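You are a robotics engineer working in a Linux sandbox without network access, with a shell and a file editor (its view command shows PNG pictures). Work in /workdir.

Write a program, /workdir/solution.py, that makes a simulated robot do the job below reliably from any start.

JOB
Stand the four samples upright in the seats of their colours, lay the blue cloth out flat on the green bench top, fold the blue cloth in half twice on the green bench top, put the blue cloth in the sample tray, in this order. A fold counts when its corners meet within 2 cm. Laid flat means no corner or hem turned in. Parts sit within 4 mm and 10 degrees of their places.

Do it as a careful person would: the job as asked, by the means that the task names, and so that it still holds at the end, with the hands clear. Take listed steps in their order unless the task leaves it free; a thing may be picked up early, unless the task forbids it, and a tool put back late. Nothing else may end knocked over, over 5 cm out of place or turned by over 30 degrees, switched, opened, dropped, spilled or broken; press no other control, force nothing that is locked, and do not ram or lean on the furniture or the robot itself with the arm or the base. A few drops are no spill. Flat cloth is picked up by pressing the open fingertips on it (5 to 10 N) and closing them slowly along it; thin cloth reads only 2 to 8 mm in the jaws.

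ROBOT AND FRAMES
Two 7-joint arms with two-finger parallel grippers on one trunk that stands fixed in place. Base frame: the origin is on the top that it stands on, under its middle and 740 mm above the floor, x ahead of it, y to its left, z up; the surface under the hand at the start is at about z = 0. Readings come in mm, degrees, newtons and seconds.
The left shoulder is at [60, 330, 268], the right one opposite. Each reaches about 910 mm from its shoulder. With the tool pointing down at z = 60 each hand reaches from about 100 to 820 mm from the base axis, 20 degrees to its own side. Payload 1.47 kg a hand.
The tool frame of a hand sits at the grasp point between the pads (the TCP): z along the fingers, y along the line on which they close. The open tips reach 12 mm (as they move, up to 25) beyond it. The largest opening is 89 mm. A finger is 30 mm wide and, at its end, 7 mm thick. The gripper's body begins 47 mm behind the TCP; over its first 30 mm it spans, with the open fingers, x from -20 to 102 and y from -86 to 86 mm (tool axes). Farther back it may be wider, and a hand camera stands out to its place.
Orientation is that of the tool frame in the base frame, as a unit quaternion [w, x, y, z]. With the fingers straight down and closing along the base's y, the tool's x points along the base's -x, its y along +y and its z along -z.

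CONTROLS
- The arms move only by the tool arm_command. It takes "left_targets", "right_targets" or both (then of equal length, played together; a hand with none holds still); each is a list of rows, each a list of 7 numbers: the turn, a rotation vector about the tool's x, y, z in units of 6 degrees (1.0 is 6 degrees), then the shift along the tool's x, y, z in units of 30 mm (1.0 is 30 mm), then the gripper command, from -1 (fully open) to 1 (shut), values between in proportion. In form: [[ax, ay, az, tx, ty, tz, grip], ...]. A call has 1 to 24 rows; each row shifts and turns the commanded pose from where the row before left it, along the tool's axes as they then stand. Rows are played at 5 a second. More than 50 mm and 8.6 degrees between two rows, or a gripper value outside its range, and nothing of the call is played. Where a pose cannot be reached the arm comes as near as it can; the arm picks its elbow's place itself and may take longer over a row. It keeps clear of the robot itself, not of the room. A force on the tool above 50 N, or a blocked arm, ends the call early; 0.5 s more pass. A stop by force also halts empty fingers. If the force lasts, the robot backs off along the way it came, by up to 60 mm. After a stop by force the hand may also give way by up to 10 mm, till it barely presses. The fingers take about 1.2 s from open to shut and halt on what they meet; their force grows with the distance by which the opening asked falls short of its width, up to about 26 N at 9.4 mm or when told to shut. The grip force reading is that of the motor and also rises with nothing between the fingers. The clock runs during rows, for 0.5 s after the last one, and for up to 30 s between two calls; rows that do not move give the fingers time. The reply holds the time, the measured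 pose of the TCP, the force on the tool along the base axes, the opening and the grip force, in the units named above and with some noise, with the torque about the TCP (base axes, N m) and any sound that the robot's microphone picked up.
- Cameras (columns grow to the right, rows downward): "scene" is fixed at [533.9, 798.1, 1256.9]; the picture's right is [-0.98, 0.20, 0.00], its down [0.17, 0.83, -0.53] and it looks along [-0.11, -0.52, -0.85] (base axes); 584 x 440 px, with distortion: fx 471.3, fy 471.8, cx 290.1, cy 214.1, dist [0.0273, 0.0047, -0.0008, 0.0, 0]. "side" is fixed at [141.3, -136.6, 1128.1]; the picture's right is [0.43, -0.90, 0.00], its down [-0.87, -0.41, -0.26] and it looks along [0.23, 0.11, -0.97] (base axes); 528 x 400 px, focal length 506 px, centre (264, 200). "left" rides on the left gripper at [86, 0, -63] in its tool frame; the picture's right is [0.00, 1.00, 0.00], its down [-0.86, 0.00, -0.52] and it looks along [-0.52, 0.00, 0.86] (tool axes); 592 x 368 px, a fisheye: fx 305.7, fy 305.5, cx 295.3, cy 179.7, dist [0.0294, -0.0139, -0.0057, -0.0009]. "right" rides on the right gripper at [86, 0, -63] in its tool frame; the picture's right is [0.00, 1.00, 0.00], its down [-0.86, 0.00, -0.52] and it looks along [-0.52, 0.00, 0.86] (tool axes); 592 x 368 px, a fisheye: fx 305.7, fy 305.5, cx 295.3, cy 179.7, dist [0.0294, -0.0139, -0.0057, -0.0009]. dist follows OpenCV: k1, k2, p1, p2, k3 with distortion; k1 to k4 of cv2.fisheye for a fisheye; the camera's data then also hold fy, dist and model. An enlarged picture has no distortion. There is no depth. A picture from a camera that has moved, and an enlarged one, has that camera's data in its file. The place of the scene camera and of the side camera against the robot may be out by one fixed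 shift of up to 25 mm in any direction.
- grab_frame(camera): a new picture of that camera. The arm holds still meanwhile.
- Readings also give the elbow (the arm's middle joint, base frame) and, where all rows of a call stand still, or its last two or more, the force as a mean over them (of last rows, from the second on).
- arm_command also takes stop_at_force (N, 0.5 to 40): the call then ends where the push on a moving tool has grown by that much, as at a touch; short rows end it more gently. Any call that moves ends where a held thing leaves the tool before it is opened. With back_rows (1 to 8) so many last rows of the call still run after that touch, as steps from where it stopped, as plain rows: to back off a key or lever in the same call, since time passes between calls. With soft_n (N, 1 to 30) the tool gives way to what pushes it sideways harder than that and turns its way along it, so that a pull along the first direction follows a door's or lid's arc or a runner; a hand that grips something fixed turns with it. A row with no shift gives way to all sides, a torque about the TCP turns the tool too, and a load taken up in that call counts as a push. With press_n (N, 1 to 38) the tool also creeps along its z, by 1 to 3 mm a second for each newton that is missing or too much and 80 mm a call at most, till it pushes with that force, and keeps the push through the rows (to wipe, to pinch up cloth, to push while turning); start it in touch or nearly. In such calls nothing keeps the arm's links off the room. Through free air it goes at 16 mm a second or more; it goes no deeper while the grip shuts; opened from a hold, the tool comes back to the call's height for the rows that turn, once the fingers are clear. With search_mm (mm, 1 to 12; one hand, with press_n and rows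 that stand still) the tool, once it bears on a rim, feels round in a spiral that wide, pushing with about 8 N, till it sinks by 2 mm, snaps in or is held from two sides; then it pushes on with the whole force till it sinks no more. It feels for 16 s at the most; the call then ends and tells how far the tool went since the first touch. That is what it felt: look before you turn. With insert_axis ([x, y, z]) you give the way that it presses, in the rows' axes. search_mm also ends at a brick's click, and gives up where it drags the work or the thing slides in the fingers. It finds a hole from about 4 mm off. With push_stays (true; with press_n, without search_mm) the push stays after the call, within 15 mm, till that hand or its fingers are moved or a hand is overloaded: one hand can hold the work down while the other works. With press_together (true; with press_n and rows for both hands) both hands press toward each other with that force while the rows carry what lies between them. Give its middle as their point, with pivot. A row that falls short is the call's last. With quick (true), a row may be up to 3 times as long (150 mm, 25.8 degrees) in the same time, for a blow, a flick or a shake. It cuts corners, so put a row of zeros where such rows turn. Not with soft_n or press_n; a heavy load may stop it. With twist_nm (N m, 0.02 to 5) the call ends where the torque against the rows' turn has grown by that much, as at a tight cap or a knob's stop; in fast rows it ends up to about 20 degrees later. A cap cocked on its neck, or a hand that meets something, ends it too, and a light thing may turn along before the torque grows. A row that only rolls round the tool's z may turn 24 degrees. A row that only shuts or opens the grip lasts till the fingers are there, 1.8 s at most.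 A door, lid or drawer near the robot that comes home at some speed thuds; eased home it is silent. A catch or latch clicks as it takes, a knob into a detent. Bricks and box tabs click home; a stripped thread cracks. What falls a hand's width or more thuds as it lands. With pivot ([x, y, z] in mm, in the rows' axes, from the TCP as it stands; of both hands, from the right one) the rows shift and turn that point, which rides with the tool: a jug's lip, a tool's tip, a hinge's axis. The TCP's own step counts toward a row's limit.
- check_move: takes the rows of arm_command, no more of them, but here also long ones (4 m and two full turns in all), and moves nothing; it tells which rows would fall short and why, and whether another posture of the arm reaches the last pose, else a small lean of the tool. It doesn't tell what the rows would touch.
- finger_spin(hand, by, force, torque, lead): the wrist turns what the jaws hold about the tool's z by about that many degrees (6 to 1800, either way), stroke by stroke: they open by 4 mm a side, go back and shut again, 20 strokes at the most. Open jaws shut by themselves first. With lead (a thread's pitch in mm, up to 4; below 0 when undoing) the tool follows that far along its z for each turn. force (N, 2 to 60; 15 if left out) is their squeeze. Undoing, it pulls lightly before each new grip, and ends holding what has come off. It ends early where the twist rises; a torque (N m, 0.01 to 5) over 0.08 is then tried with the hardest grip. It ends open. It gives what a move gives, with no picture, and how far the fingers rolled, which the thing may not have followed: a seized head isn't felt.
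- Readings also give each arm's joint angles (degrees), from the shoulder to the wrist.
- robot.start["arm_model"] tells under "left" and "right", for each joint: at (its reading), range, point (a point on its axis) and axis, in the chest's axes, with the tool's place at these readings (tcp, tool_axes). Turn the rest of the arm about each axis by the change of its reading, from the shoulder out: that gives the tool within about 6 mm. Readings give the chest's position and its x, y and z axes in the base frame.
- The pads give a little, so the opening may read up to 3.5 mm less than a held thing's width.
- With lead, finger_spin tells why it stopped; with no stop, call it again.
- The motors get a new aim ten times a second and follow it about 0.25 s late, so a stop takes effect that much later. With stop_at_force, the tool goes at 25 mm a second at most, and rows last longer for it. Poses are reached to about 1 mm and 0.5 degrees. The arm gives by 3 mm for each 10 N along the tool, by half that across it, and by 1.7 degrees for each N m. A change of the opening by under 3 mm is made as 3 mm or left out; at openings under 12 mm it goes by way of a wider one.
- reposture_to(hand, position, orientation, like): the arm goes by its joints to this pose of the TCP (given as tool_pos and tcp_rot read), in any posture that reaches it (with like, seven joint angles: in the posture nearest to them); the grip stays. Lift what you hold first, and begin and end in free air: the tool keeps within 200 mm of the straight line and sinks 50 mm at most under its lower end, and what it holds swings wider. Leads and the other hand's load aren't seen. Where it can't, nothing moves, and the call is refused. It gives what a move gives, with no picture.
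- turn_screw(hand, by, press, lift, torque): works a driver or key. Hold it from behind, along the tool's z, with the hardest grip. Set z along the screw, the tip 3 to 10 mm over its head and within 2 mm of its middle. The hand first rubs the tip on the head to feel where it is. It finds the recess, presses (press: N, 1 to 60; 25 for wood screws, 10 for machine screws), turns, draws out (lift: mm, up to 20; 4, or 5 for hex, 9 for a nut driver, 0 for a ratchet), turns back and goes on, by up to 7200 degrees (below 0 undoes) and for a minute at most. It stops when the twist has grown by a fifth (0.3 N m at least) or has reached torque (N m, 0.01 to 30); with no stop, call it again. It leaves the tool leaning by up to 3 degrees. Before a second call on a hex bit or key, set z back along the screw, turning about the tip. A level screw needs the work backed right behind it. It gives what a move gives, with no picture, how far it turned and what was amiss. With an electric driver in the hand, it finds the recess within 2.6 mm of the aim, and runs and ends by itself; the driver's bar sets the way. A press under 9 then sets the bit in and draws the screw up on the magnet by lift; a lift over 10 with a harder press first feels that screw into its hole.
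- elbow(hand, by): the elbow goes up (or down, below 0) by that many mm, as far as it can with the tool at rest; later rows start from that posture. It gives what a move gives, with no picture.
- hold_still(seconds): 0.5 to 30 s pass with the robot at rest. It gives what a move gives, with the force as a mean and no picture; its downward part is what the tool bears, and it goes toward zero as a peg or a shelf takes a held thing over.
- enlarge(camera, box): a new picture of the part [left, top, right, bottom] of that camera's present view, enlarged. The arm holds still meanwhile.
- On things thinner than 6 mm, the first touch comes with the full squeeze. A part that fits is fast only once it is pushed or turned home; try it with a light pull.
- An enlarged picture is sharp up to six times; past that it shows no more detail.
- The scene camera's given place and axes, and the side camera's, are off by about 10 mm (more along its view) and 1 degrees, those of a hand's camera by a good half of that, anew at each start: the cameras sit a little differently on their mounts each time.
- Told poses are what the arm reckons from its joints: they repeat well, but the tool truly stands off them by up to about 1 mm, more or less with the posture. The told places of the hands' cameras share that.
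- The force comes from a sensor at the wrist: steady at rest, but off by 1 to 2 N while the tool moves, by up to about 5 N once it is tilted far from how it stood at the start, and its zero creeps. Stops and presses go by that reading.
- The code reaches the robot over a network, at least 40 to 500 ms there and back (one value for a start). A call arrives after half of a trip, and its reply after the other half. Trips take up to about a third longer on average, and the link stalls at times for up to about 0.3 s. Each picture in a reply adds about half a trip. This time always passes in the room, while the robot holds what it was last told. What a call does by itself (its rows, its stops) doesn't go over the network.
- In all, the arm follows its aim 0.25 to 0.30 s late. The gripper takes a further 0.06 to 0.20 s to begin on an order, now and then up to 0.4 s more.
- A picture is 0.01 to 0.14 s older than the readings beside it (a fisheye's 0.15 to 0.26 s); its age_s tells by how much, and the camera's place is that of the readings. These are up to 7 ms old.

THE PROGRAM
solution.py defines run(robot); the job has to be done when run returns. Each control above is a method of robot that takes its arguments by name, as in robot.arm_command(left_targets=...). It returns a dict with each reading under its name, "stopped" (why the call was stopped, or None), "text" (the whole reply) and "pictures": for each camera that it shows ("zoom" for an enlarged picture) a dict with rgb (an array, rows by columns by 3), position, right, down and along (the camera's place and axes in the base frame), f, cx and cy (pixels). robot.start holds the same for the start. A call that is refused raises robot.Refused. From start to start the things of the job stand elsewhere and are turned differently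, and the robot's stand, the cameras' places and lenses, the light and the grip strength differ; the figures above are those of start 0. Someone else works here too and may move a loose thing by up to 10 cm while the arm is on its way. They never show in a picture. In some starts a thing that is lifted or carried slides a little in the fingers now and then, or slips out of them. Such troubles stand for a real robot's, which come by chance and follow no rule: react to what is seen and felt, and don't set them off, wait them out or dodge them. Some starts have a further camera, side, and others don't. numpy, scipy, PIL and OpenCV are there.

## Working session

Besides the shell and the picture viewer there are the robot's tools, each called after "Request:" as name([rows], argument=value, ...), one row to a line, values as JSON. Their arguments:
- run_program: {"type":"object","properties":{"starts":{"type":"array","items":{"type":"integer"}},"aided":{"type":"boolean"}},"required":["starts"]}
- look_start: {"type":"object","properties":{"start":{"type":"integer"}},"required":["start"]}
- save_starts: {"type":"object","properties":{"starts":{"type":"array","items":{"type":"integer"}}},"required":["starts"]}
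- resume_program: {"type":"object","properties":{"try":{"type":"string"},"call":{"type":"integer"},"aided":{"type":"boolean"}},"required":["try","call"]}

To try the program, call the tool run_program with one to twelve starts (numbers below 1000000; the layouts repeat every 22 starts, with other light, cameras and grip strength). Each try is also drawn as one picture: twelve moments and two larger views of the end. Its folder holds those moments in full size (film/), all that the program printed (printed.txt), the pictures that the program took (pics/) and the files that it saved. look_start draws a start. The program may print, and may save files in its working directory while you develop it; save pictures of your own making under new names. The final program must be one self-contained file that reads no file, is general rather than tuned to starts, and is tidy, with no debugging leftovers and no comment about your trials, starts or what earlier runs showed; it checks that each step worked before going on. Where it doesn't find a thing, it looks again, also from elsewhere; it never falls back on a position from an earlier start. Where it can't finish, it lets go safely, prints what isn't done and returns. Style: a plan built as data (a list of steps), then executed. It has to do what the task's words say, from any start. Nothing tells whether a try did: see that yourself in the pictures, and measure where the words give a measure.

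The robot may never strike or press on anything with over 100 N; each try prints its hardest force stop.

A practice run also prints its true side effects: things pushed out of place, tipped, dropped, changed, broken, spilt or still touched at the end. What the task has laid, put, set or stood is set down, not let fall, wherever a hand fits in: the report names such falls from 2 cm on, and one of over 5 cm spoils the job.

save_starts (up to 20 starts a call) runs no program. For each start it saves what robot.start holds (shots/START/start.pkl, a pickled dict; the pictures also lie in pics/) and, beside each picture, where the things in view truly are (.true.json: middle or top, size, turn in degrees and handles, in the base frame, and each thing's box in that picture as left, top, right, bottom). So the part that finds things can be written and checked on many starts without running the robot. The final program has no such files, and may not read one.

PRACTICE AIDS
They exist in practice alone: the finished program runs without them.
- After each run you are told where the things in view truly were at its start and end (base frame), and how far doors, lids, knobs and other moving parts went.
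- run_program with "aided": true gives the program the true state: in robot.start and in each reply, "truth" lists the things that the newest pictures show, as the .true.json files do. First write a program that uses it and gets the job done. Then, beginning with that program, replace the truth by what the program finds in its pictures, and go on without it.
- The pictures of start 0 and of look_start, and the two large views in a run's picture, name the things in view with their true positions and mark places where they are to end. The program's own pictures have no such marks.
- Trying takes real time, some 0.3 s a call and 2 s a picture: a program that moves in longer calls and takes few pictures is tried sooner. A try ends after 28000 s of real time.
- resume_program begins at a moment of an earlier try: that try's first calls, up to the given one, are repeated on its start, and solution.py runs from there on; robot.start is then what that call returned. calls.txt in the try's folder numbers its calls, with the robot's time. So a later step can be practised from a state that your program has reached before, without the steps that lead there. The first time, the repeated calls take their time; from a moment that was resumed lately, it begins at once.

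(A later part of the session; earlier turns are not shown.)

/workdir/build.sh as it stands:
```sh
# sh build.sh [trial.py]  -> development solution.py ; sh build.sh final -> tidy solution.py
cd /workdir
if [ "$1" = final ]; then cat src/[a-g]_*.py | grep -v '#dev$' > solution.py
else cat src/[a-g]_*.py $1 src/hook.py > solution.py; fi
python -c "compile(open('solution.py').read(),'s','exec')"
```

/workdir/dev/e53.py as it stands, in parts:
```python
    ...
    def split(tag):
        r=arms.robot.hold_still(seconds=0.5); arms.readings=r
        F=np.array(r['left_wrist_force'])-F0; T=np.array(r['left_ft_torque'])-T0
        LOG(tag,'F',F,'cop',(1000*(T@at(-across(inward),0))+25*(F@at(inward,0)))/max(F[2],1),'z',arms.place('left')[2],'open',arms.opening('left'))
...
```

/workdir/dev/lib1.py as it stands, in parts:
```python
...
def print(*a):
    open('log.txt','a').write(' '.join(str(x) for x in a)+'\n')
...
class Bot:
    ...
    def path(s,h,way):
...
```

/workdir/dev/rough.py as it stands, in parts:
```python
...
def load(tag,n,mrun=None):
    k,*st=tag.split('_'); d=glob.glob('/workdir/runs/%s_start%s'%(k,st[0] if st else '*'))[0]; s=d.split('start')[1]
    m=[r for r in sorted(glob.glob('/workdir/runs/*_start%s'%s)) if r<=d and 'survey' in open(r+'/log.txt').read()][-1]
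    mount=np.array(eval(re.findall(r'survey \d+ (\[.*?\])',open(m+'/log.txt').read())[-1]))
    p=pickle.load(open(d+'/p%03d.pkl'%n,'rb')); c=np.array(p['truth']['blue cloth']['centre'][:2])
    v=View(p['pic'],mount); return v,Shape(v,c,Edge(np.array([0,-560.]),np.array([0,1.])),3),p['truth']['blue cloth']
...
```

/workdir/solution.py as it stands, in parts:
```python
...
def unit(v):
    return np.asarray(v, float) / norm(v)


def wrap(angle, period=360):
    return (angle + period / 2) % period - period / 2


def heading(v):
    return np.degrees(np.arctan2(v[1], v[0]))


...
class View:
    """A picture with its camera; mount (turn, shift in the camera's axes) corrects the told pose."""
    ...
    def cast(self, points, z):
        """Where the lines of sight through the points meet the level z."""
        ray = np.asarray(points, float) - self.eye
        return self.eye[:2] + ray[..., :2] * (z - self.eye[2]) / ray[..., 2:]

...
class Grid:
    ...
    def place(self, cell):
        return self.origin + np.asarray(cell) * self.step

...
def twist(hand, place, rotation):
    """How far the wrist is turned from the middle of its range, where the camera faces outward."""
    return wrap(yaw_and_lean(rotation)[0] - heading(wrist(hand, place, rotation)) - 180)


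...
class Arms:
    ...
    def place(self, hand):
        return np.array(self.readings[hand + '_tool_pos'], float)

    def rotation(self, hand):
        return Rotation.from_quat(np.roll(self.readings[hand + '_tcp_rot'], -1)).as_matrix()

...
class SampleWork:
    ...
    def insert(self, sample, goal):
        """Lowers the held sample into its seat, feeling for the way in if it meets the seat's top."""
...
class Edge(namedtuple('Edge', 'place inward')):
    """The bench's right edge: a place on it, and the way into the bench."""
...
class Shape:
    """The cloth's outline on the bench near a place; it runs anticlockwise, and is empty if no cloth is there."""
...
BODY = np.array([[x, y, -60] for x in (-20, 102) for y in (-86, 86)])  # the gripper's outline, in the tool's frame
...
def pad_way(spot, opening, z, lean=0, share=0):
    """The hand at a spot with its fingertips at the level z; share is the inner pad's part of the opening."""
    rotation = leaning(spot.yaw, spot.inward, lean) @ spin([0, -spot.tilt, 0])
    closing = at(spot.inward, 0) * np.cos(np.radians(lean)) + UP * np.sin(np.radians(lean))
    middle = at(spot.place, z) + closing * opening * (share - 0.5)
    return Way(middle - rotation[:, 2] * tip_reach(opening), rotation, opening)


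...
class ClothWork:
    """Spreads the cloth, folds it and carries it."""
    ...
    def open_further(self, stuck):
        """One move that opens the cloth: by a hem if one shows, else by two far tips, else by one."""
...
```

```bash
cd /workdir; cat src/a_base.py src/hook.py; cat dev/sp.sh; ls runs | tail -30
```

```text
"""Seats four samples, lays a cloth flat, folds it twice and puts it in the sample tray.

Lengths are in mm, angles in degrees, places in the robot's base frame. Everything is
measured with the left hand's camera, whose mount is calibrated on the tray first.
"""
import re
from collections import namedtuple
from functools import cached_property, partial
from itertools import combinations, product

import cv2
import numpy as np
from scipy.optimize import least_squares
from scipy.spatial.transform import Rotation


class Failure(Exception):
    """A step cannot be finished."""


# ---------------------------------------------------------------- geometry

DOWN = np.diag([-1.0, 1.0, -1.0])
UP = np.array([0.0, 0.0, 1.0])


def norm(v):
    return np.linalg.norm(v, axis=-1)


def unit(v):
    return np.asarray(v, float) / norm(v)


def wrap(angle, period=360):
    return (angle + period / 2) % period - period / 2


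def heading(v):
    return np.degrees(np.arctan2(v[1], v[0]))


def toward(angle):
    return np.stack([np.cos(np.radians(angle)), np.sin(np.radians(angle))], -1)


def across(v):
    return np.array([-v[1], v[0]])


def turned(points, angle):
    return np.asarray(points, float) @ toward(np.array([angle, angle + 90]))


def at(xy, z):
    xy = np.asarray(xy, float)[..., :2]
    return np.concatenate([xy, np.full(xy.shape[:-1] + (1,), float(z))], -1)


def spin(vector):
    return Rotation.from_rotvec(vector, degrees=True).as_matrix()


def ramp(value, low, high):
    return np.clip((value - low) / (high - low), 0, 1)


def pointing(yaw, pitch=0.0):
    """Fingers down, the camera's side facing yaw + 180 and raised by pitch."""
    return spin(yaw * UP) @ spin([0, pitch, 0]) @ DOWN


def leaning(yaw, side, lean):
    """Fingers down, the finger on the given side raised by lean."""
    return spin(lean * at(-across(side), 0)) @ pointing(yaw)


def yaw_and_lean(rotation):
    axis = np.cross(-UP, rotation[:, 2])
    lean = axis / (norm(axis) + 1e-12) * np.degrees(np.arctan2(norm(axis), -rotation[2, 2]))
    return heading((spin(-lean) @ rotation @ DOWN)[:, 0]), lean


# ---------------------------------------------------------------- pictures

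class View:
    """A picture with its camera; mount (turn, shift in the camera's axes) corrects the told pose."""

    def __init__(self, picture, mount=np.zeros(6)):
        self.picture = picture
        self.rgb = picture['rgb']
        told = np.array([picture['right'], picture['down'], picture['along']], float).T
        self.axes = told @ spin(mount[:3])
        self.eye = np.array(picture['position'], float) + told @ mount[3:]
        self.focal = np.array([picture['f'], picture.get('fy', picture['f'])])
        self.centre = np.array([picture['cx'], picture['cy']])
        self.fisheye = picture['dist'] if picture.get('model') == 'fisheye' else None

    def pixels(self, points):
        q = (np.asarray(points, float) - self.eye) @ self.axes
        if self.fisheye is None:
            return q[..., :2] / np.maximum(q[..., 2:], 1e-3) * self.focal + self.centre
        radius = norm(q[..., :2]) + 1e-9
        angle = np.arctan2(radius, q[..., 2])
        bent = angle * np.polyval([*self.fisheye[::-1], 1], angle ** 2)
        return q[..., :2] * (bent / radius)[..., None] * self.focal + self.centre

    def cast(self, points, z):
        """Where the lines of sight through the points meet the level z."""
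        ray = np.asarray(points, float) - self.eye
        return self.eye[:2] + ray[..., :2] * (z - self.eye[2]) / ray[..., 2:]

    def plan(self, grid, z, image=None):
        """The picture, or an image of its size, laid out on a grid at the level z."""
        uv = self.pixels(at(grid.points(), z)).astype(np.float32)
        return cv2.remap(self.rgb if image is None else image, uv[..., 0], uv[..., 1], cv2.INTER_LINEAR)


class Grid:
    """A square raster on the bench; columns run along x, rows along y."""

    def __init__(self, centre, half, step):
        self.step = step
        self.size = 2 * int(np.ceil(half / step)) + 1
        self.origin = np.asarray(centre, float)[:2] - self.size // 2 * step

    def points(self):
        return self.place(np.stack(np.meshgrid(*[np.arange(self.size)] * 2), -1))

    def place(self, cell):
        return self.origin + np.asarray(cell) * self.step

    def cell(self, xy):
        return (np.asarray(xy)[..., :2] - self.origin) / self.step

    def fill(self, *polygons):
        mask = np.zeros((self.size, self.size), np.uint8)
        for polygon in polygons:
            cv2.fillPoly(mask, [np.round(self.cell(polygon) * 16).astype(np.int32)], 1, shift=4)
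        return mask

    def peak(self, score):
        """The place, finer than a cell, and the height of a score's maximum."""
        inner = score[1:-1, 1:-1]
        row, column = np.add(np.unravel_index(inner.argmax(), inner.shape), 1)
        lines = score[row, column - 1:column + 2], score[row - 1:row + 2, column]
        fine = [np.clip((c - a) / (4 * b - 2 * a - 2 * c + 1e-9), -0.5, 0.5) for a, b, c in lines]
        return self.place(np.add([column, row], fine)), float(score[row, column])


def depth_inside(mask, step):
    """Signed distance to a mask's border, positive inside."""
    inside, outside = (cv2.distanceTransform(m, cv2.DIST_L2, 5) for m in (mask, 1 - mask))
    return np.where(mask > 0, inside - 0.5, 0.5 - outside) * step


def hull(points):
    return cv2.convexHull(np.asarray(points, np.float32))[:, 0].astype(float)


def correlate(image, template):
    return cv2.filter2D(image, -1, template.astype(np.float32), borderType=cv2.BORDER_CONSTANT)


import pickle, time, traceback, os
_T0 = time.time(); _S = {'n': 0, 'truth': {}, 'pic': 0}
def _f(x):
    if isinstance(x, np.ndarray): return '[' + ','.join(_f(v) for v in x) + ']'
    if isinstance(x, (float, np.floating)): return ('%.2f' if abs(x) < 2 else '%.1f' if abs(x) < 100 else '%.0f') % x
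    if isinstance(x, dict): return '{' + ' '.join('%s:%s' % (k, _f(v)) for k, v in x.items()) + '}'
    if isinstance(x, (list, tuple)): return '(' + ','.join(_f(v) for v in x) + ')'
    return str(x)
def LOG(*a):
    open('log.txt', 'a').write('#%d ' % _S['n'] + ' '.join(_f(x) for x in a) + '\n')
def TRUE(name='blue cloth'):
    return _S['truth'].get(name)
def CLOTH():
    c = TRUE()
    return c and (np.array(c['own_corners']).astype(int).tolist(), c['lies_open'], c['top_z'])
def ST(arms, tag, *hands):
    r = arms.readings
    LOG(tag, 't%.0f' % r['t'], *[(arms.place(h).round().astype(int), np.round(r[h + '_wrist_force']).astype(int), r[h + '_opening']) for h in hands])
def CHECK(arms, paths, options):
    r = arms.readings
    if r['stopped'] and 'stop_at_force' not in options: LOG('  STOPPED', r['stopped'])
    elif not r['stopped'] and 'short' in r['text']: LOG('  TEXT', [l for l in r['text'].split(chr(10)) if 'short' in l][0][:330])
    elif not r['stopped'] and 'press_n' not in options and not any(arms.ahead.values()):
        for h, p in paths.items():
            e = norm(arms.place(h) - p[-1, :3])
            if e > 8: LOG('  short', round(e), h, p[-1, :4], np.round(r[h + '_joint angles']).astype(int))
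class _Proxy:
    def __init__(s, robot):
        s._r = robot; s.start = robot.start; s.Refused = robot.Refused; s._take(robot.start)
    def _take(s, r):
        for t in r.get('truth') or []:
            if 'centre' in t: _S['truth'][t['name']] = t
    def __getattr__(s, name):
        def f(**k):
            r = getattr(s._r, name)(**k); _S['n'] += 1; s._take(r)
            if name in ('grab_frame', 'enlarge'):
                pic = r['pictures'].get('zoom') or r['pictures'][k['camera']]
                pickle.dump({'pic': pic, 'truth': dict(_S['truth']), 'state': {a: b for a, b in r.items() if a != 'pictures'}}, open('p%03d.pkl' % _S['n'], 'wb'))
                cv2.imwrite('p%03d.jpg' % _S['n'], pic['rgb'][:, :, ::-1], [1, 93])
            return r
        return f
_run = globals().get('trial') or run
def run(robot):
    try: _run(_Proxy(robot))
    except Exception: LOG('CRASH', traceback.format_exc()[-900:])
    LOG('END real %.0f' % (time.time() - _T0))
def near_truth(p):
    if not TRUE(): return ''
    C=np.array(TRUE()['own_corners'])[:,:2]; d=norm(C-p); return '%d@%d'%(d.argmin(),d.min())
def GAPS(n):
    if not TRUE(): return ''
    C=np.array(TRUE()['own_corners'])
    if n==2: return np.array([norm(C[i]-C[j]) for i,j in combinations(range(4),2)]).round().astype(int)
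    return min(([C[a]-C[b],C[c]-C[d]] for a,b,c,d in((0,1,3,2),(0,3,1,2))),key=lambda g:norm(g).sum())
def CS(tag):
    if TRUE(): LOG('  ', tag, np.array(TRUE()['own_corners']).round().astype(int))
sed -n '/STEP lay/,$p' runs/$1/log.txt | grep -vE "stroked|squeezed" | awk '/ look /{printf "\n%s %s",$1,$3; q=0; next} /quad/{if(!q)printf " %s %s %s d%s",$3,$4,$5,$7; q=1; next} /TOUCH/{printf " %s%s",substr($3,1,3),$4; next} /pinched/{n=split($0,a,"],"); printf " p"; for(i=3;i<=n;i+=2) printf "%s/", substr(a[i],1,3); next} /HEM|ENDS|DRAG|FLIP/{printf " %s %s",$2,$3; next} /STOPPED/{printf (/left the tool/?" SLIP":" STOP"); next} /short/{printf " short%s",$3; next} /FOLD|TRAY/{printf " %s",$2; next} /  lay /{printf " %s",substr($3,1,1)}' | sed -E 's/([0-9])\.[0-9]+([],])/\1\2/g' | cut -c1-150
112_start73
113_start73
114_start73
115_start73
116_start73
117_start73
118_start73
119_start73
120_start73
121_start73
122_start76
122_start77
122_start78
122_start79
122_start80
122_start81
122_start84
122_start85
123_start73
124_start73
125_start73
126_start73
127_start82
127_start83
127_start86
127_start87
127_start88
127_start89
127_start90
127_start91
```

```bash
cd /workdir; for s in 83 86 90 91 88; do echo "== $s"; grep -n -A2 -E "ENDS|HEM" runs/127_start$s/log.txt | awk '/ENDS|HEM/{l=$0; getline n; if (n !~ /pinched/) print l "  ->  " substr(n,1,200)}' | cut -c1-330; done; head -c 1500 runs/127_start86/calls.txt
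```

```text
== 83
54:#130 ENDS 384    ->  55-#137 look 0.36 None
58:#153 ENDS 373    ->  59-#160 look 0.40 None
72:#211 HEM 255 (False,True)    ->  73-#218 look 0.56 None
83:#267 ENDS 386    ->  84-#274 look 0.39 None
87:#290 ENDS 411    ->  88-#297 look 0.39 None
110:#365 ENDS 380    ->  111-#368   TEXT right hand out of reach, approached as far as the arm can: row 1 (row 1: joint 2, 4 at its end (1 is at the shoulder); short by 22.0 mm and 0.0 degrees)
== 86
91:#245 HEM 234 (True,True)    ->  92-#252 look 0.55 None
180:#599 ENDS 290    ->  181-#599 RELAX left (153,35.1,-141,82.0,40.4,99.4,-26.8)
199:#657 ENDS 351    ->  200-#664 look 0.49 None
215:#732 ENDS 351    ->  216-#739 look 0.69 None
234:#807 ENDS 359    ->  235-#814 look 0.41 None
238:#830 ENDS 382    ->  239-#837 look 0.36 None
242:#853 ENDS 327    ->  243-#860 look 0.36 None
252:#908 ENDS 386    ->  253-#915 look 0.44 None
== 90
46:#106 ENDS 331    ->  47-#113 look 0.27 None
155:#523 ENDS 368    ->  156-#530 look 0.43 None
270:#945 ENDS 350    ->  271-#952 look 0.47 None
== 91
90:#272 ENDS 348    ->  91-#279 look 0.47 None
144:#493 ENDS 402    ->  145-#500 look 0.39 None
149:#523 ENDS 380    ->  150-#530 look 0.41 None
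153:#546 ENDS 326    ->  154-#553 look 0.35 None
178:#647 ENDS 341    ->  179-#654 look 0.48 None
183:#677 ENDS 319    ->  184-#684 look 0.32 None
187:#700 ENDS 330    ->  188-#707 look 0.42 None
== 88
72:#184 ENDS 444    ->  73-#191 look 0.49 None
1 5.5 s arm_command
2 6.6 s arm_command
3 7.8 s hold_still
4 8.0 s grab_frame
5 11.0 s arm_command
6 12.2 s hold_still
7 12.4 s enlarge
8 17.7 s arm_command
9 18.9 s hold_still
10 19.1 s enlarge
11 24.7 s arm_command
12 27.1 s arm_command
13 28.2 s hold_still
14 28.4 s enlarge
15 38.0 s arm_command
16 39.1 s hold_still
17 39.3 s enlarge
18 42.3 s arm_command
19 43.5 s hold_still
20 43.6 s enlarge
21 44.9 s arm_command
22 47.4 s arm_command
23 48.5 s arm_command
24 51.4 s arm_command
25 52.9 s arm_command
26 56.4 s arm_command
27 57.5 s arm_command
28 58.7 s arm_command
29 59.8 s arm_command
30 63.8 s arm_command
31 81.1 s arm_command
32 82.7 s arm_command
33 86.2 s arm_command
34 87.3 s arm_command
35 91.4 s arm_command
36 93.5 s arm_command
37 95.0 s arm_command
38 99.5 s arm_command
39 100.7 s hold_still
40 100.9 s grab_frame
41 103.8 s arm_command
42 104.9 s hold_still
43 105.1 s enlarge
44 110.2 s arm_command
45 111.4 s hold_still
46 111.6 s enlarge
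47 117.4 s arm_command
48 119.7 s arm_command
49 120.9 s hold_still
50 121.0 s enlarge
51 129.6 s arm_command
52 130.8 s hold_still
53 130.9 s enlarge
54 133.8 s arm_command
55 135.0 s hold_still
56 135.2 s enlarge
57 136.3 s arm_command
58 138.9 s arm_command
59 141.8 s arm_command
60 143.3 s arm_command
61 146.8 s arm_command
62 147.9 s arm_command
63 149.1 s arm_command
64 150.2 s arm_command
65 154.5 s arm_command
66 156.6 s arm_command
67 158.1 s arm_command
68 159.3 s hold_still
69 159.5 s enlarge
70 163.9 s arm_command
```

```bash
cd /workdir; for s in 82 83 86 87 88 89 90 91; do echo; echo "== $s"; sh dev/sp.sh 127_start$s | cut -c1-130; done
```

```text
== 82

#95 0.23 p2.4/
#111 0.35 ENDS 457 p0.0/3.1/ p2.1/ T
#135 0.52 ENDS 344 p2.8/2.1/ T
#153 0.87 HEM 383 p2.1/2.4/ F
#169 0.95 [5,9,5,10] [3,1,21,9] [0,0,7,0] d18.3 tug2
#179 0.98 [3,9,-2,0] [2,0,22,7] [0,0,7,0] d15.5 smo2
#191 0.99 [3,9,-1,0] [2,1,3,7] [0,0,0,0] d16.5 tug0 STOP
#204 0.98 [1,0,8,6] [1,2,1,7] [0,0,0,0] d22.3 tug1
#216 1.00 [-3,6,-3,7] [2,1,3,4] [0,0,0,0] d14.1 squ0
#226 1.01 [-4,2,-4,1] [3,0,3,5] [0,0,0,0] d1.53 p2.1/2.1/
#242 0.51 FOLD
#252 0.47
#265 0.26 FOLD
#275 0.26 FOLD p5.2/ short13
#297 0.23 TRAY

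== 83

#95 0.23 p12./
#114 0.28 DRAG  p1.5/
#130 0.36 ENDS 384
#137 0.36 p5.5/
#153 0.40 ENDS 373
#160 0.40 p2.0/
#176 0.36 ENDS 326 p2.9/2.4/ T
#195 0.42 DRAG  p2.4/
#211 0.56 HEM 255
#218 0.56 p3.3/
#234 0.40 HEM 346 p2.0/6.8/ F
#251 0.48 DRAG  p2.4/
#267 0.39 ENDS 386
#274 0.39 p4.0/
#290 0.39 ENDS 411
#297 0.39 p8.4/
#313 0.35 DRAG  p2.0/
#329 0.37 ENDS 422 p5.3/2.9/ T
#346 0.48 ENDS 305 p2.9/2.9/ T shortleft STOP STOP STOP
#365 0.38 ENDS 380 shortright
#378 0.38 p2.4/
#394 0.44 DRAG  p2.9/
#410 0.38 HEM 286 p12./2.9/ F
#430 0.85 HEM 253 p2.0/2.0/ T
#447 0.95 [7,4,4,9] [33,0,31,0] [5,0,29,0] d3.8 tug0
#458 0.91 [34,-3,0,26] [15,2,30,0] [9,0,42,0] d27.8 HEM 336 p2.0/2.4/ T
#476 0.95 [2,10,8,0] [1,27,5,33] [0,44,0,16] d4.0 smo3
#488 0.99 [0,5,3,-0] [0,27,4,19] [0,47,0,9] d1.44 smo1
#500 0.99 [1,4,0,1] [0,24,5,20] [0,49,0,9] d0.39 HEM 353 p2.0/2.0/ F
#516 0.98 [5,8,-0,2] [0,15,4,24] [0,9,0,10] d8.0 tug2
#526 0.99 [4,5,-4,1] [1,15,2,21] [0,0,0,16] d7.8 smo3
#538 0.98 [2,2,0,5] [0,16,2,21] [0,2,0,3] d11.9 smo1
#550 0.99 [3,2,-2,4] [0,16,2,22] [0,8,0,10] d6.2 FLIP  p2.0/2.0/ F
#568 0.99 [-0,2,5,-2] [0,25,2,27] [0,6,0,50] d5.4 tug2
#581 0.99 [1,1,-0,-0] [1,26,2,24] [0,3,0,48] d3.0 smo1
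#595 1.01 [-0,-2,0,-0] [1,7,2,24] [0,3,0,38] d1.21 smo3
#601 1.01 [-0,-1,1,-2] [0,7,2,23] [0,4,0,42] d0.30 HEM 312 p1.5/2.0/ F
#620 1.00 [0,1,2,-4] [1,8,2,27] [0,9,0,49] d4.9 tug2
#633 1.01 [1,-1,-0,-2] [0,9,3,23] [0,11,0,39] d5.1 smo3
#639 1.01 [1,-1,-0,-3] [0,9,3,24] [0,12,0,33] d4.7 smo1
#654 1.01 [-0,-1,0,-2] [0,5,3,24] [0,0,0,34] d2.2 FLIP  p2.0/2.0/ T
#673 0.99 [-0,-1,7,-1] [25,4,6,1] [37,0,0,0] d5.3 tug0
#684 1.00 [-1,-2,4,-2] [24,2,6,1] [19,0,0,0] d4.9 smo0
#696 1.00 [-1,-1,3,-1] [23,2,6,1] [11,0,0,0] d5.4 HEM 306 p2.0/2.0/ T
#715 0.98 [1,-10,0,19] [23,3,25,1] [9,0,0,0] d13.9 tug0 short15
#728 0.99 [2,-5,1,6] [20,3,12,0] [12,0,0,0] d13.2 smo0
#740 0.99 [3,-5,0,3] [20,3,12,0] [6,0,0,0] d8.0 FLIP  p2.0/2.4/ F
#759 0.98 [3,8,0,-4] [3,17,2,27] [0,11,0,44] d16.8 tug2
#772 1.00 [2,-0,-2,-2] [1,24,3,24] [0,14,0,26] d8.2 smo1
#785 1.01 [0,-0,-1,-2] [0,3,2,24] [0,0,0,25] d3.7 smo3
#791 1.01 [0,-0,-1,-3] [1,3,2,23] [0,0,0,36] d4.1 HEM 312 p1.5/6.8/ F
#810 1.00 [-2,4,1,-8] [2,18,1,27] [0,13,0,50] d10.9 tug2
#823 1.01 [0,0,-2,-5] [1,7,2,24] [0,0,0,37] d9.7 smo3
#829 1.01 [0,0,-2,-5] [1,7,2,24] [0,0,0,36] d10.5 FLIP  p2.9/2.4/ T
#848 1.00 [-0,5,0,-2] [25,2,9,1] [26,0,1,0] d7.6 tug0 short8
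#859 1.01 [-1,0,0,-1] [25,2,8,0] [14,0,0,0] d3.7 smo0
#871 1.01 [-1,1,-0,-0] [22,3,7,1] [12,0,0,0] d4.7 HEM 309 p2.0/8.8/ T
#888 0.98 [-2,-7,6,19] [28,3,11,2] [9,0,0,0] d15.4 tug0
#901 1.00 [-1,-2,3,1] [26,1,6,0] [22,0,0,0] d4.6 smo0
#913 1.00 [-2,-2,3,1] [23,2,5,0] [12,0,0,0] d5.6 FLIP  p2.0/9.9/ F
#935 0.98 [7,-3,-1,3] [0,24,2,28] [0,7,0,40] d2.3 tug2
#948 1.00 [3,-6,-4,-0] [1,26,2,27] [0,6,0,33] d4.4 smo3
#960 1.00 [0,-6,-0,4] [0,28,2,24] [0,7,0,32] d2.8 smo1
#975 1.00 [-0,-2,-0,3] [0,5,2,24] [0,0,0,44] d2.0 HEM 312 p4.8/2.4/ F

== 86

#140 0.23 p2.8/
#156 0.30 DRAG  p2.0/
#172 0.46 ENDS 368 p3.1/2.8/ T shortright shortright
#192 0.35 ENDS 363 p2.0/2.8/ T
#211 0.21 ENDS 292 p3.6/2.8/ T
#229 0.42 DRAG  p2.8/
#245 0.55 HEM 234
#252 0.55 p2.8/
#268 0.38 ENDS 349 p3.1/3.1/ T
#285 0.47 DRAG  p2.5/
#301 0.37 ENDS 450 p3.6/2.0/ T
#317 0.47 ENDS 344 p2.8/2.8/ T
#338 0.71 HEM 309 p2.0/2.8/ F
#357 0.80 HEM 305 p2.0/2.0/ F
#374 0.83 HEM 296 p2.0/2.0/ F
#393 0.84 HEM 310 p2.5/2.5/ F
#412 0.84 HEM 304 p2.5/10./ F
#433 0.84 DRAG  p2.8/
#449 0.59 ENDS 410 p3.6/2.5/ T
#470 0.50 HEM 234 p2.0/2.0/ F
#487 0.84 HEM 261 p2.0/2.0/ T
#504 0.82 HEM 305 p9.2/2.0/ F
#524 0.86 HEM 293 p2.5/5.6/ T
#543 0.83 DRAG  p2.5/
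#560 0.43 ENDS 369 p3.6/3.1/ T
#579 0.35 ENDS 287 p2.8/1.7/ T SLIP
#599 0.26 ENDS 290 p3.9/2.8/ T
#619 0.29 DRAG  p2.8/
#637 0.35 ENDS 337 p2.5/2.5/ T
#657 0.49 ENDS 351
#664 0.49 p3.1/
#680 0.47 HEM 301 p2.0/3.9/ T
#699 0.49 DRAG  p2.5/
#715 0.47 ENDS 317 p6.4/3.1/ T
#732 0.69 ENDS 351
#739 0.69 p2.5/
#755 0.50 ENDS 373 p2.5/2.5/ T
#774 0.47 DRAG  p1.7/
#790 0.33 ENDS 419 p3.9/2.8/ T
#807 0.41 ENDS 359
#814 0.41 p2.8/
#830 0.36 ENDS 382
#837 0.36 p3.6/
#853 0.36 ENDS 327
#860 0.36 p4.5/
#876 0.31 DRAG  p3.6/
#892 0.35 DRAG  p3.6/
#908 0.44 ENDS 386
#915 0.44 p2.5/
#931 0.28 ENDS 318 p1.7/4.5/ T

== 87

#101 0.25 p3.6/
#117 0.22 DRAG  p2.4/
#133 0.77 HEM 292 p2.0/2.0/ F
#151 0.96 [14,15,-1,1] [6,4,1,31] [0,0,0,29] d2.1 smo3
#163 0.98 [6,8,-0,3] [4,8,0,2] [0,3,0,0] d2.7 smo1
#178 0.99 [6,-1,-0,7] [4,2,0,2] [0,0,0,0] d11.9 squ0
#189 1.00 [6,-2,0,6] [5,2,1,3] [0,0,0,0] d2.2 p0.0/6.4/ p4.8/
#214 0.51 FOLD
#225 0.48
#237 0.26 FOLD
#247 0.26 FOLD p6.4/ short13
#269 0.23 TRAY

== 88

#152 0.24 p8.0/
#168 0.28 DRAG  p1.5/
#184 0.49 ENDS 444
#191 0.49 p8.4/
#207 0.30 ENDS 295 p2.0/3.6/ T
#226 0.47 DRAG  p6.4/
#242 0.39 HEM 262 p2.8/2.4/ T
#259 0.70 HEM 313 p2.0/2.0/ T
#276 0.87 HEM 322 p2.0/2.0/ F
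#292 0.83 HEM 334 p2.0/2.0/ T
#309 0.93 [3,3,15,19] [5,9,5,29] [0,0,0,28] d7.7 smo3 SLIP
#321 0.92 [9,8,11,23] [1,10,4,25] [0,1,0,30] d5.5 smo1
#333 0.93 [7,7,12,24] [1,4,3,25] [0,0,0,30] d8.6 HEM 381 p2.0/2.0/ F
#349 0.97 [7,9,1,3] [12,2,0,1] [0,0,0,0] d13.2 tug2
#361 0.99 [2,2,1,3] [2,6,0,0] [0,0,0,0] d13.8 squ0
#371 1.00 [-0,3,-1,2] [2,4,1,1] [0,0,0,0] d5.6 p8.0/2.0/ SLIP
#388 0.50 FOLD
#395 0.43 p2.0/
#411 0.28 ENDS 299 p2.8/6.4/ T
#430 0.21 DRAG  p1.5/
#446 0.34 DRAG  p4.3/
#462 0.51 ENDS 429 p2.8/2.0/ T
#481 0.60 HEM 320 p2.4/2.0/ F
#497 0.94 [12,18,9,2] [7,16,2,18] [0,21,0,0] d10.2 tug2
#509 0.96 [10,4,5,4] [3,28,1,14] [0,31,0,0] d18.6 smo1
#521 0.97 [9,3,5,5] [3,1,0,14] [0,0,0,0] d21.1 smo3
#533 0.97 [9,5,4,7] [2,0,2,5] [0,0,0,0] d20.4 tug0 STOP
#546 0.95 [34,-1,3,6] [1,3,4,10] [0,0,0,0] d36.8 HEM 387 p2.8/2.0/ T
#562 0.96 [6,15,3,0] [2,2,0,16] [0,0,0,0] d26.6 tug0
#572 0.98 [3,3,4,6] [1,1,2,8] [0,0,0,0] d14.3 tug2
#582 0.98 [4,2,3,6] [1,2,1,2] [0,0,0,0] d13.5 squ0
#592 0.99 [2,2,1,5] [3,1,2,1] [0,0,0,0] d1.16 HEM 391 p4.1/2.0/ F
#608 0.98 [2,7,0,3] [5,10,3,3] [0,0,0,0] d0.75 tug2
#618 0.99 [5,3,-3,3] [4,6,3,3] [0,0,0,0] d1.50 p6.0/2.0/
#634 0.51 FOLD
#641 0.43 p2.0/
#657 0.30 ENDS 292 p3.6/2.8/ T
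#676 0.54 HEM 228 p2.8/3.6/ F
#694 0.53 HEM 271 p2.8/10./ T
#714 0.53 HEM 235 p2.0/2.0/ F shortleft shortleft shortleft
#736 0.64 HEM 258 p2.4/2.4/ F
#755 0.95 [2,22,6,1] [2,15,4,11] [0,9,0,4] d17.0 tug2
#766 0.98 [3,6,2,-0] [1,27,3,5] [0,26,0,0] d9.2 smo1
#779 0.97 [5,12,0,2] [2,25,3,6] [0,46,0,0] d7.9 HEM 303 p2.4/2.0/ T
#796 0.96 [1,9,11,1] [1,18,8,8] [0,0,0,0] d1.83 tug0
#807 0.98 [-1,5,10,-0] [0,14,5,6] [0,0,0,0] d0.34 smo1
#820 0.98 [2,6,7,-1] [1,2,6,8] [0,0,0,0] d2.7 tug1
#830 0.99 [-3,4,1,7] [0,8,5,7] [0,0,0,0] d1.12 tug2
#840 1.00 [0,3,0,2] [0,4,3,3] [0,0,0,0] d0.07 p2.0/2.0/
#857 0.50 FOLD
#869 0.48
#880 0.47
#893 0.26 FOLD
#901 0.26 FOLD p4.8/ short14
#923 0.22 TRAY

== 89

#97 0.26 p4.1/
#113 0.26 DRAG  p2.4/
#129 0.47 ENDS 387 p2.4/2.7/ T
#147 0.68 HEM 345 p2.0/2.4/ F
#163 0.95 [15,13,7,5] [14,0,9,0] [0,0,0,0] d30.9 tug2
#173 0.97 [9,4,3,6] [11,1,8,0] [0,0,0,0] d22.4 tug1
#185 0.98 [0,5,-1,14] [11,0,8,0] [0,0,0,0] d22.6 tug0 short21
#196 0.98 [0,9,5,3] [7,0,7,1] [0,0,0,0] d22.9 squ0
#206 1.00 [-0,5,0,2] [5,0,5,1] [0,0,0,0] d0.54 p2.0/6.0/
#222 0.51 FOLD
#232 0.47
#245 0.26 FOLD
#255 0.26 FOLD p11./ short10
#278 0.23 TRAY

== 90

#90 0.26 p2.2/
#106 0.27 ENDS 331
#113 0.27 p7.9/
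#129 0.35 DRAG  p2.5/
#145 0.60 ENDS 450 p2.5/2.5/ T
#162 0.61 HEM 255 p2.2/2.2/ F
#179 0.96 [10,-2,4,7] [0,40,0,7] [0,41,0,0] d14.6 smo1
#194 0.97 [3,0,3,10] [2,44,1,6] [0,45,0,0] d14.4 HEM 303 p2.5/1.4/ T
#213 0.96 [4,-1,7,12] [0,31,3,12] [0,0,0,0] d10.3 tug0 STOP
#226 0.98 [2,-4,5,8] [0,19,1,7] [0,0,0,0] d16.5 smo1
#241 0.98 [4,2,2,4] [0,3,2,8] [0,0,0,0] d10.3 squ0
#252 0.99 [2,0,1,4] [0,1,2,8] [0,0,0,0] d2.6 p2.2/7.2/ SLIP
#269 0.33 FOLD
#276 0.33 p2.9/
#292 0.39 ENDS 367 p2.2/2.9/ T
#311 0.59 HEM 281 p2.2/2.9/ F
#328 0.95 [5,6,8,9] [28,5,4,3] [53,0,0,0] d22.1 smo0
#340 0.98 [3,8,2,-0] [26,2,6,5] [47,0,0,0] d14.9 HEM 299 p2.5/2.2/ T
#358 0.96 [-0,6,11,-1] [5,28,13,39] [0,50,0,41] d8.2 tug0 STOP
#371 0.98 [-1,2,8,-1] [4,30,6,17] [0,47,0,0] d4.2 smo1
#386 0.98 [1,6,6,-5] [4,30,7,18] [0,48,0,14] d7.8 smo3
#398 0.99 [-2,5,5,-0] [5,29,8,1] [0,48,0,0] d9.7 FLIP  p2.5/2.2/ F
#417 0.98 [8,9,-3,-1] [10,3,31,6] [0,0,47,0] d3.0 smo2 SLIP
#430 0.99 [5,11,-4,-0] [9,3,0,6] [0,0,0,0] d3.7 HEM 310 p2.2/2.2/ T
#449 0.97 [4,2,-1,14] [8,1,16,7] [4,0,6,0] d2.8 tug0
#462 1.00 [0,2,1,-0] [11,1,13,6] [0,0,9,0] d11.1 smo2
#475 1.00 [0,-0,-0,4] [9,1,4,6] [0,0,0,0] d5.9 p7.9/2.2/
#492 0.51 FOLD
#499 0.51 p0.0/ p2.5/
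#523 0.43 ENDS 368
#530 0.43 p1.4/
#546 0.38 DRAG  p0.0/ p3.2/
#569 0.45 HEM 279 p4.0/7.2/ F
#586 0.76 HEM 295 p2.5/2.2/ T
#603 0.97 [3,13,3,-0] [5,27,0,21] [0,24,0,0] d2.9 smo1
#618 0.98 [3,6,0,-1] [4,24,0,9] [0,0,0,0] d14.2 HEM 355 p2.5/2.2/ T
#635 0.95 [0,12,2,16] [25,0,9,3] [0,0,4,0] d13.5 tug0
#645 1.00 [-3,-0,2,0] [24,0,6,7] [22,0,0,0] d10.7 smo0
#657 0.99 [-2,0,-0,6] [21,1,7,7] [19,0,0,0] d14.2 FLIP  p2.5/2.2/ F
#675 0.93 [-2,41,-1,7] [20,5,1,4] [0,0,11,0] d49.2 HEM 361 p2.9/7.6/ T
#692 0.96 [1,-1,9,8] [10,21,2,17] [0,0,0,0] d15.4 smo1 SLIP
#706 0.99 [0,4,-3,5] [9,2,1,14] [0,0,0,0] d11.1 smo3
#718 0.82 HEM 311 p2.2/2.5/ T shortright shortright shortright shortright shortright
#739 0.73 HEM 252 p2.9/2.2/ F
#758 0.96 [1,21,-0,-0] [19,18,13,1] [0,0,0,0] d5.1 smo0
#770 0.98 [1,10,-2,-3] [2,20,18,3] [0,0,0,0] d7.7 smo1
#785 0.98 [8,11,-3,0] [2,0,19,3] [0,0,0,0] d3.6 smo2
#798 0.99 [5,14,-4,-3] [1,1,8,4] [0,0,0,0] d0.05 HEM 308 p2.2/2.2/ T
#817 0.97 [0,6,0,17] [2,0,16,1] [0,0,0,0] d6.1 tug0
#828 1.01 [-0,-2,-0,0] [5,0,13,5] [0,0,0,0] d4.4 p2.2/2.2/
#845 0.51 FOLD
#852 0.52 p1.4/
#868 0.49 HEM 312 p6.5/2.2/ F
#885 0.47 HEM 293 p2.2/2.2/ F
#904 0.79 HEM 255 p7.2/2.5/ F
#923 0.75 ENDS 449 p2.5/10./ T
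#945 0.47 ENDS 350
#952 0.47 p2.2/
#968 0.34 ENDS 359 p4.0/11./ T

== 91

#94 0.22 p3.1/
#110 0.26 DRAG  p0.0/ p1.4/
#133 0.26 DRAG  p2.0/
#149 0.45 ENDS 413 p1.4/2.4/ SLIP T
#169 0.23 ENDS 347 p2.4/6.1/ T
#186 0.78 HEM 391 p2.0/10./ F
#205 0.99 [8,-1,-3,5] [3,4,3,2] [0,0,0,0] d6.4 tug2
#215 1.01 [4,-1,-5,1] [1,2,2,1] [0,0,0,0] d5.7 p2.0/2.0/
#231 0.51 FOLD
#238 0.52 p2.4/
#254 0.37 ENDS 342 p4.1/2.4/ T
#272 0.47 ENDS 348
#279 0.47 p3.1/
#295 0.47 ENDS 384 p3.7/4.1/ T
#314 0.45 ENDS 321 p0.0/2.4/ p0.0/ p2.0/ T
#347 0.88 [-1,0,15,30] [23,1,19,49] [0,0,0,0] d32.8 HEM 303 p2.0/2.4/ F
#364 0.97 [1,-4,7,13] [3,20,4,14] [0,0,0,0] d30.7 tug2
#377 0.99 [4,2,4,-3] [2,12,3,8] [0,0,0,0] d9.1 tug1
#389 1.00 [1,-1,-0,3] [0,6,4,7] [0,0,0,0] d6.3 smo1
#403 1.00 [3,0,2,-0] [1,3,3,7] [0,0,0,0] d4.4 p2.0/2.0/
#420 0.49 FOLD
#427 0.50 p3.7/
#443 0.47 HEM 365 p3.1/2.0/ T
#461 0.51 HEM 390 p2.4/4.1/ F
#477 0.53 DRAG  p2.4/
#493 0.39 ENDS 402
#500 0.39 p0.7/ p2.0/
#523 0.41 ENDS 380
#530 0.41 p3.1/
#546 0.34 ENDS 326
#553 0.35 p3.1/
#569 0.27 DRAG  p0.0/ p2.0/
#592 0.37 DRAG  p1.7/
#608 0.37 ENDS 426 p2.0/7.1/ T shortright shortright
#628 0.34 ENDS 361 p2.4/2.0/ T
#647 0.48 ENDS 341
#654 0.48 p0.3/ p2.4/
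#677 0.32 ENDS 319
#684 0.32 p2.7/
#700 0.42 ENDS 330
#707 0.42 p2.7/
#723 0.36 ENDS 329 p2.4/3.1/ T
#740 0.44 DRAG  p2.0/
#756 0.40 ENDS 453 p4.4/2.0/ T shortright
#776 0.45 ENDS 326 p2.4/2.0/ T
#793 0.53 HEM 237 p2.7/2.7/ T
#813 0.59 HEM 260 p2.7/5.1/ T
#832 0.60 HEM 265 p2.4/4.4/ T
#851 0.61 ENDS 384 p2.0/5.1/ T
```

```bash
cd /workdir; sed -n 1,75p src/c_tray.py | grep -n -A40 "class Eye" | head -70; grep -n "class Eye" src/*.py; sed -n 20,60p runs/127_start83/log.txt | cut -c1-220; cat dev/pv.py
```

```text
src/d_samples.py:36:class Eye:
#42 gripped t84 ([295,486,49],[0,0,0],15.2)
#45 lowered t93 ([228,392,50],[0,0,1],15.2)
#45    off [0.75,0.27,0.96]
#49   cover ferrule 735 1.00
#49 STEP stand the runner in its seat t97
#49 grip runner (270,-5,0) 3.3
#52 seat runner [-0.11,0.34] 0.94
#55 hover runner [0.52,-0.68] 0.94
#59 gripped t115 ([322,399,49],[0,0,0],26.0)
#63 lowered t124 ([212,448,49],[0,0,0],26.0)
#63    off [-0.13,0.53,0.97]
#67   cover runner 2148 0.80
#67 STEP stand the end cap in its seat t129
#67 grip end cap (270,-10,0) 5.7
#70 seat end cap [0.64,0.96] 0.83
#73 hover end cap [0.12,-1.31] 0.74
#76 gripped t145 ([389,505,39],[0,0,0],18.0)
#80 lowered t155 ([242,336,50],[0,0,0],18.0)
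#80    off [0.11,-0.08,10.9]
#81 SEARCHED t173 ([238,335,36],[-2,-2,11],18.0)
#81    off [-3.9,-1.08,-3.3] None
#85   cover end cap 1616 0.73
#85 STEP find room for the cloth t178
#90 edge ([311,-428],[0.01,1.00]) 1.00
#90 STEP lay the cloth flat t191
#95 look 0.23 None
#100 pinched t209 ([201,-145,31],[2,-1,7],12.1)
#101 squeezed t212 ([201,-144,31],[0,-2,5],12.1)
#102 squeezed t215 ([200,-145,30],[0,-1,4],11.7)
#103 squeezed t218 ([200,-145,31],[0,0,2],11.7)
#114 look 0.28 None
#114 DRAG 
#119 pinched t252 ([428,-207,27],[-2,0,7],1.50)
#130 look 0.36 None
#130 ENDS 384  
#137 look 0.36 None
#142 pinched t296 ([526,-204,28],[0,-2,7],5.5)
#153 look 0.40 None
#153 ENDS 373  
#160 look 0.40 None
#165 pinched t339 ([528,-290,27],[-1,-2,7],2.0)
# python dev/pv.py HEIGHT run:n,n,n run:n ...
import cv2,glob,numpy as np,sys
H=int(sys.argv[1]); ims=[]
for a in sys.argv[2:]:
    r,ns=a.split(':'); k,*st=r.split('_'); d=glob.glob('/workdir/runs/%s_start%s'%(k,st[0] if st else '*'))[0]
    for n in ns.split(','):
        f=sorted(glob.glob(d+'/p[0-9]*.jpg'),key=lambda f:int(f.split('/p')[-1][:-4]))[int(n)] if int(n)<0 else d+'/p%03d.jpg'%int(n)
        i=cv2.imread(f); i=cv2.resize(i,(int(i.shape[1]*H/i.shape[0]),H),interpolation=cv2.INTER_AREA)
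        cv2.putText(i,r+':'+f.split('/p')[-1][:-4],(3,13),0,0.45,(0,255,255),1); ims.append(i)
W=1300; rows=[];r=[];w=0
for i in ims:
    if w+i.shape[1]>W: rows.append(r);r=[];w=0
    r.append(i);w+=i.shape[1]
rows.append(r); W=max(sum(i.shape[1] for i in r) for r in rows)
cv2.imwrite('/workdir/v/m.png',np.vstack([np.pad(np.hstack(r),((0,0),(0,W-sum(i.shape[1] for i in r)),(0,0))) for r in rows]))
```

```bash
cd /workdir; sh build.sh final; cp solution.py dev/solf.py; sh build.sh; cat > dev/replay.py <<'E'
import sys,pickle,re,glob
sys.path.insert(0,'/workdir/dev')
import importlib, numpy as np
import solf as S
from solf import *
def shape_of(run,n):
    L=open('/workdir/runs/%s/log.txt'%run).read()
    m=re.search(r'edge \(\[(.*?),(.*?)\],\[(.*?),(.*?)\]',L); e=[float(x) for x in m.groups()]
    edge=Edge(np.array(e[:2]),unit(e[2:]))
    d=pickle.load(open('/workdir/runs/%s/p%03d.pkl'%(run,n),'rb'))
    v=View(d['pic']); 
    c=v.cast(v.eye+v.axes[:,2],2)
    return Shape(v,c,edge,2),edge,d
if __name__=='__main__':
  for run in sorted(glob.glob('/workdir/runs/127_*')):
    run=run.split('/')[-1]
    L=open('/workdir/runs/%s/log.txt'%run).read().split('\n')
    for a,b in zip(L,L[1:]):
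        if re.search(' (ENDS|HEM) ',a) and 'pinched' not in b and ' look ' in b:
            n=int(a[1:].split()[0])
            sh,edge,d=shape_of(run,n)
            class A: pass
            cw=ClothWork(A(),None); cw.shape=sh; cw.edge=edge; cw.lane=120; cw.tail=unit([-395,375])
            def take(spots,how):
                goals={h:pad_way(s,how.width,70,0,how.share) for h,s in spots.items()}
                print(run,n,a.split()[1],{h:(s.place.round(),round(heading(s.inward)),round(wrap(s.yaw)),round(twist(h,*goals[h][:2])),round((goals[h].place+BODY@goals[h].rotation.T)[:,0].max())) for h,s in spots.items()})
                return False
            cw.take=take; cw.open_further(False)
E
python dev/replay.py
```

```text
127_start83 130 ENDS {'left': (array([387.,  21.]), -86, -176, 46, 493), 'right': (array([ 552., -228.]), 128, -142, 28, 698)}
127_start83 153 ENDS {'left': (array([380., -83.]), -99, 171, 42, 497), 'right': (array([ 591., -294.]), 123, 33, -149, 666)}
127_start83 211 HEM {'left': (array([496., -69.]), -156, 114, -26, 633), 'right': (array([ 570., -248.]), -156, 114, -76, 707)}
127_start83 267 ENDS {'left': (array([380., -32.]), -69, -159, 68, 498), 'right': (array([ 574., -258.]), 140, -130, 43, 721)}
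127_start83 290 ENDS {'left': (array([382., -86.]), -61, 29, -100, 430), 'right': (array([ 628., -296.]), 146, 56, -127, 728)}
127_start86 245 HEM {'left': (array([340.,  -4.]), -19, -109, 122, 437), 'right': (array([ 298., -125.]), -19, 71, -153, 368)}
127_start86 657 ENDS {'left': (array([577.,  84.]), 176, 86, -69, 683), 'right': (array([ 557., -168.]), 176, 86, -111, 663)}
127_start86 732 ENDS {'left': (array([396.,  23.]), -5, -95, 129, 470), 'right': (array([641., -24.]), 171, -99, 55, 762)}
127_start86 807 ENDS {'left': (array([424., -37.]), -7, 83, -50, 491), 'right': (array([ 567., -274.]), 103, -167, 9, 690)}
127_start86 830 ENDS {'left': (array([359., -77.]), -52, -142, 92, 479), 'right': (array([ 589., -241.]), 136, -134, 39, 736)}
127_start86 853 ENDS {'left': (array([ 370., -163.]), -6, 84, -36, 437), 'right': (array([ 588., -232.]), 176, 86, -104, 696)}
127_start86 908 ENDS {'left': (array([ 306., -139.]), -16, 74, -42, 374), 'right': (array([ 577., -247.]), -172, 98, -91, 697)}
127_start88 184 ENDS {'left': (array([ 208., -148.]), -17, 73, -32, 276), 'right': (array([ 551., -227.]), 138, -132, 38, 698)}
127_start90 106 ENDS {'left': (array([388., -69.]), -50, 40, -89, 445), 'right': (array([ 567., -224.]), 112, -158, 13, 702)}
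127_start90 523 ENDS {'left': (array([365., -36.]), -31, -121, 110, 473), 'right': (array([ 553., -236.]), 114, -156, 16, 690)}
127_start90 945 ENDS {'left': (array([442.,  -5.]), -34, 56, -82, 507), 'right': (array([ 540., -271.]), 114, 24, -161, 602)}
127_start91 272 ENDS {'left': (array([503.,  81.]), -37, 53, -98, 567), 'right': (array([ 575., -222.]), 57, -33, 136, 628)}
127_start91 493 ENDS {'left': (array([386.,  -3.]), -73, -163, 61, 503), 'right': (array([ 558., -258.]), 128, -142, 32, 704)}
127_start91 523 ENDS {'left': (array([ 314., -106.]), -31, 59, -60, 380), 'right': (array([ 552., -269.]), 120, -150, 25, 694)}
127_start91 546 ENDS {'left': (array([ 372., -215.]), -8, 82, -36, 439), 'right': (array([ 596., -273.]), 169, 79, -106, 704)}
127_start91 647 ENDS {'left': (array([544., 121.]), -79, 11, -148, 576), 'right': (array([ 562., -265.]), 147, -123, 51, 707)}
127_start91 677 ENDS {'left': (array([441., -82.]), -76, -166, 60, 556), 'right': (array([ 553., -278.]), 128, -142, 34, 700)}
127_start91 700 ENDS {'left': (array([474., -44.]), -153, 117, -22, 614), 'right': (array([ 577., -238.]), -153, 117, -73, 716)}
```

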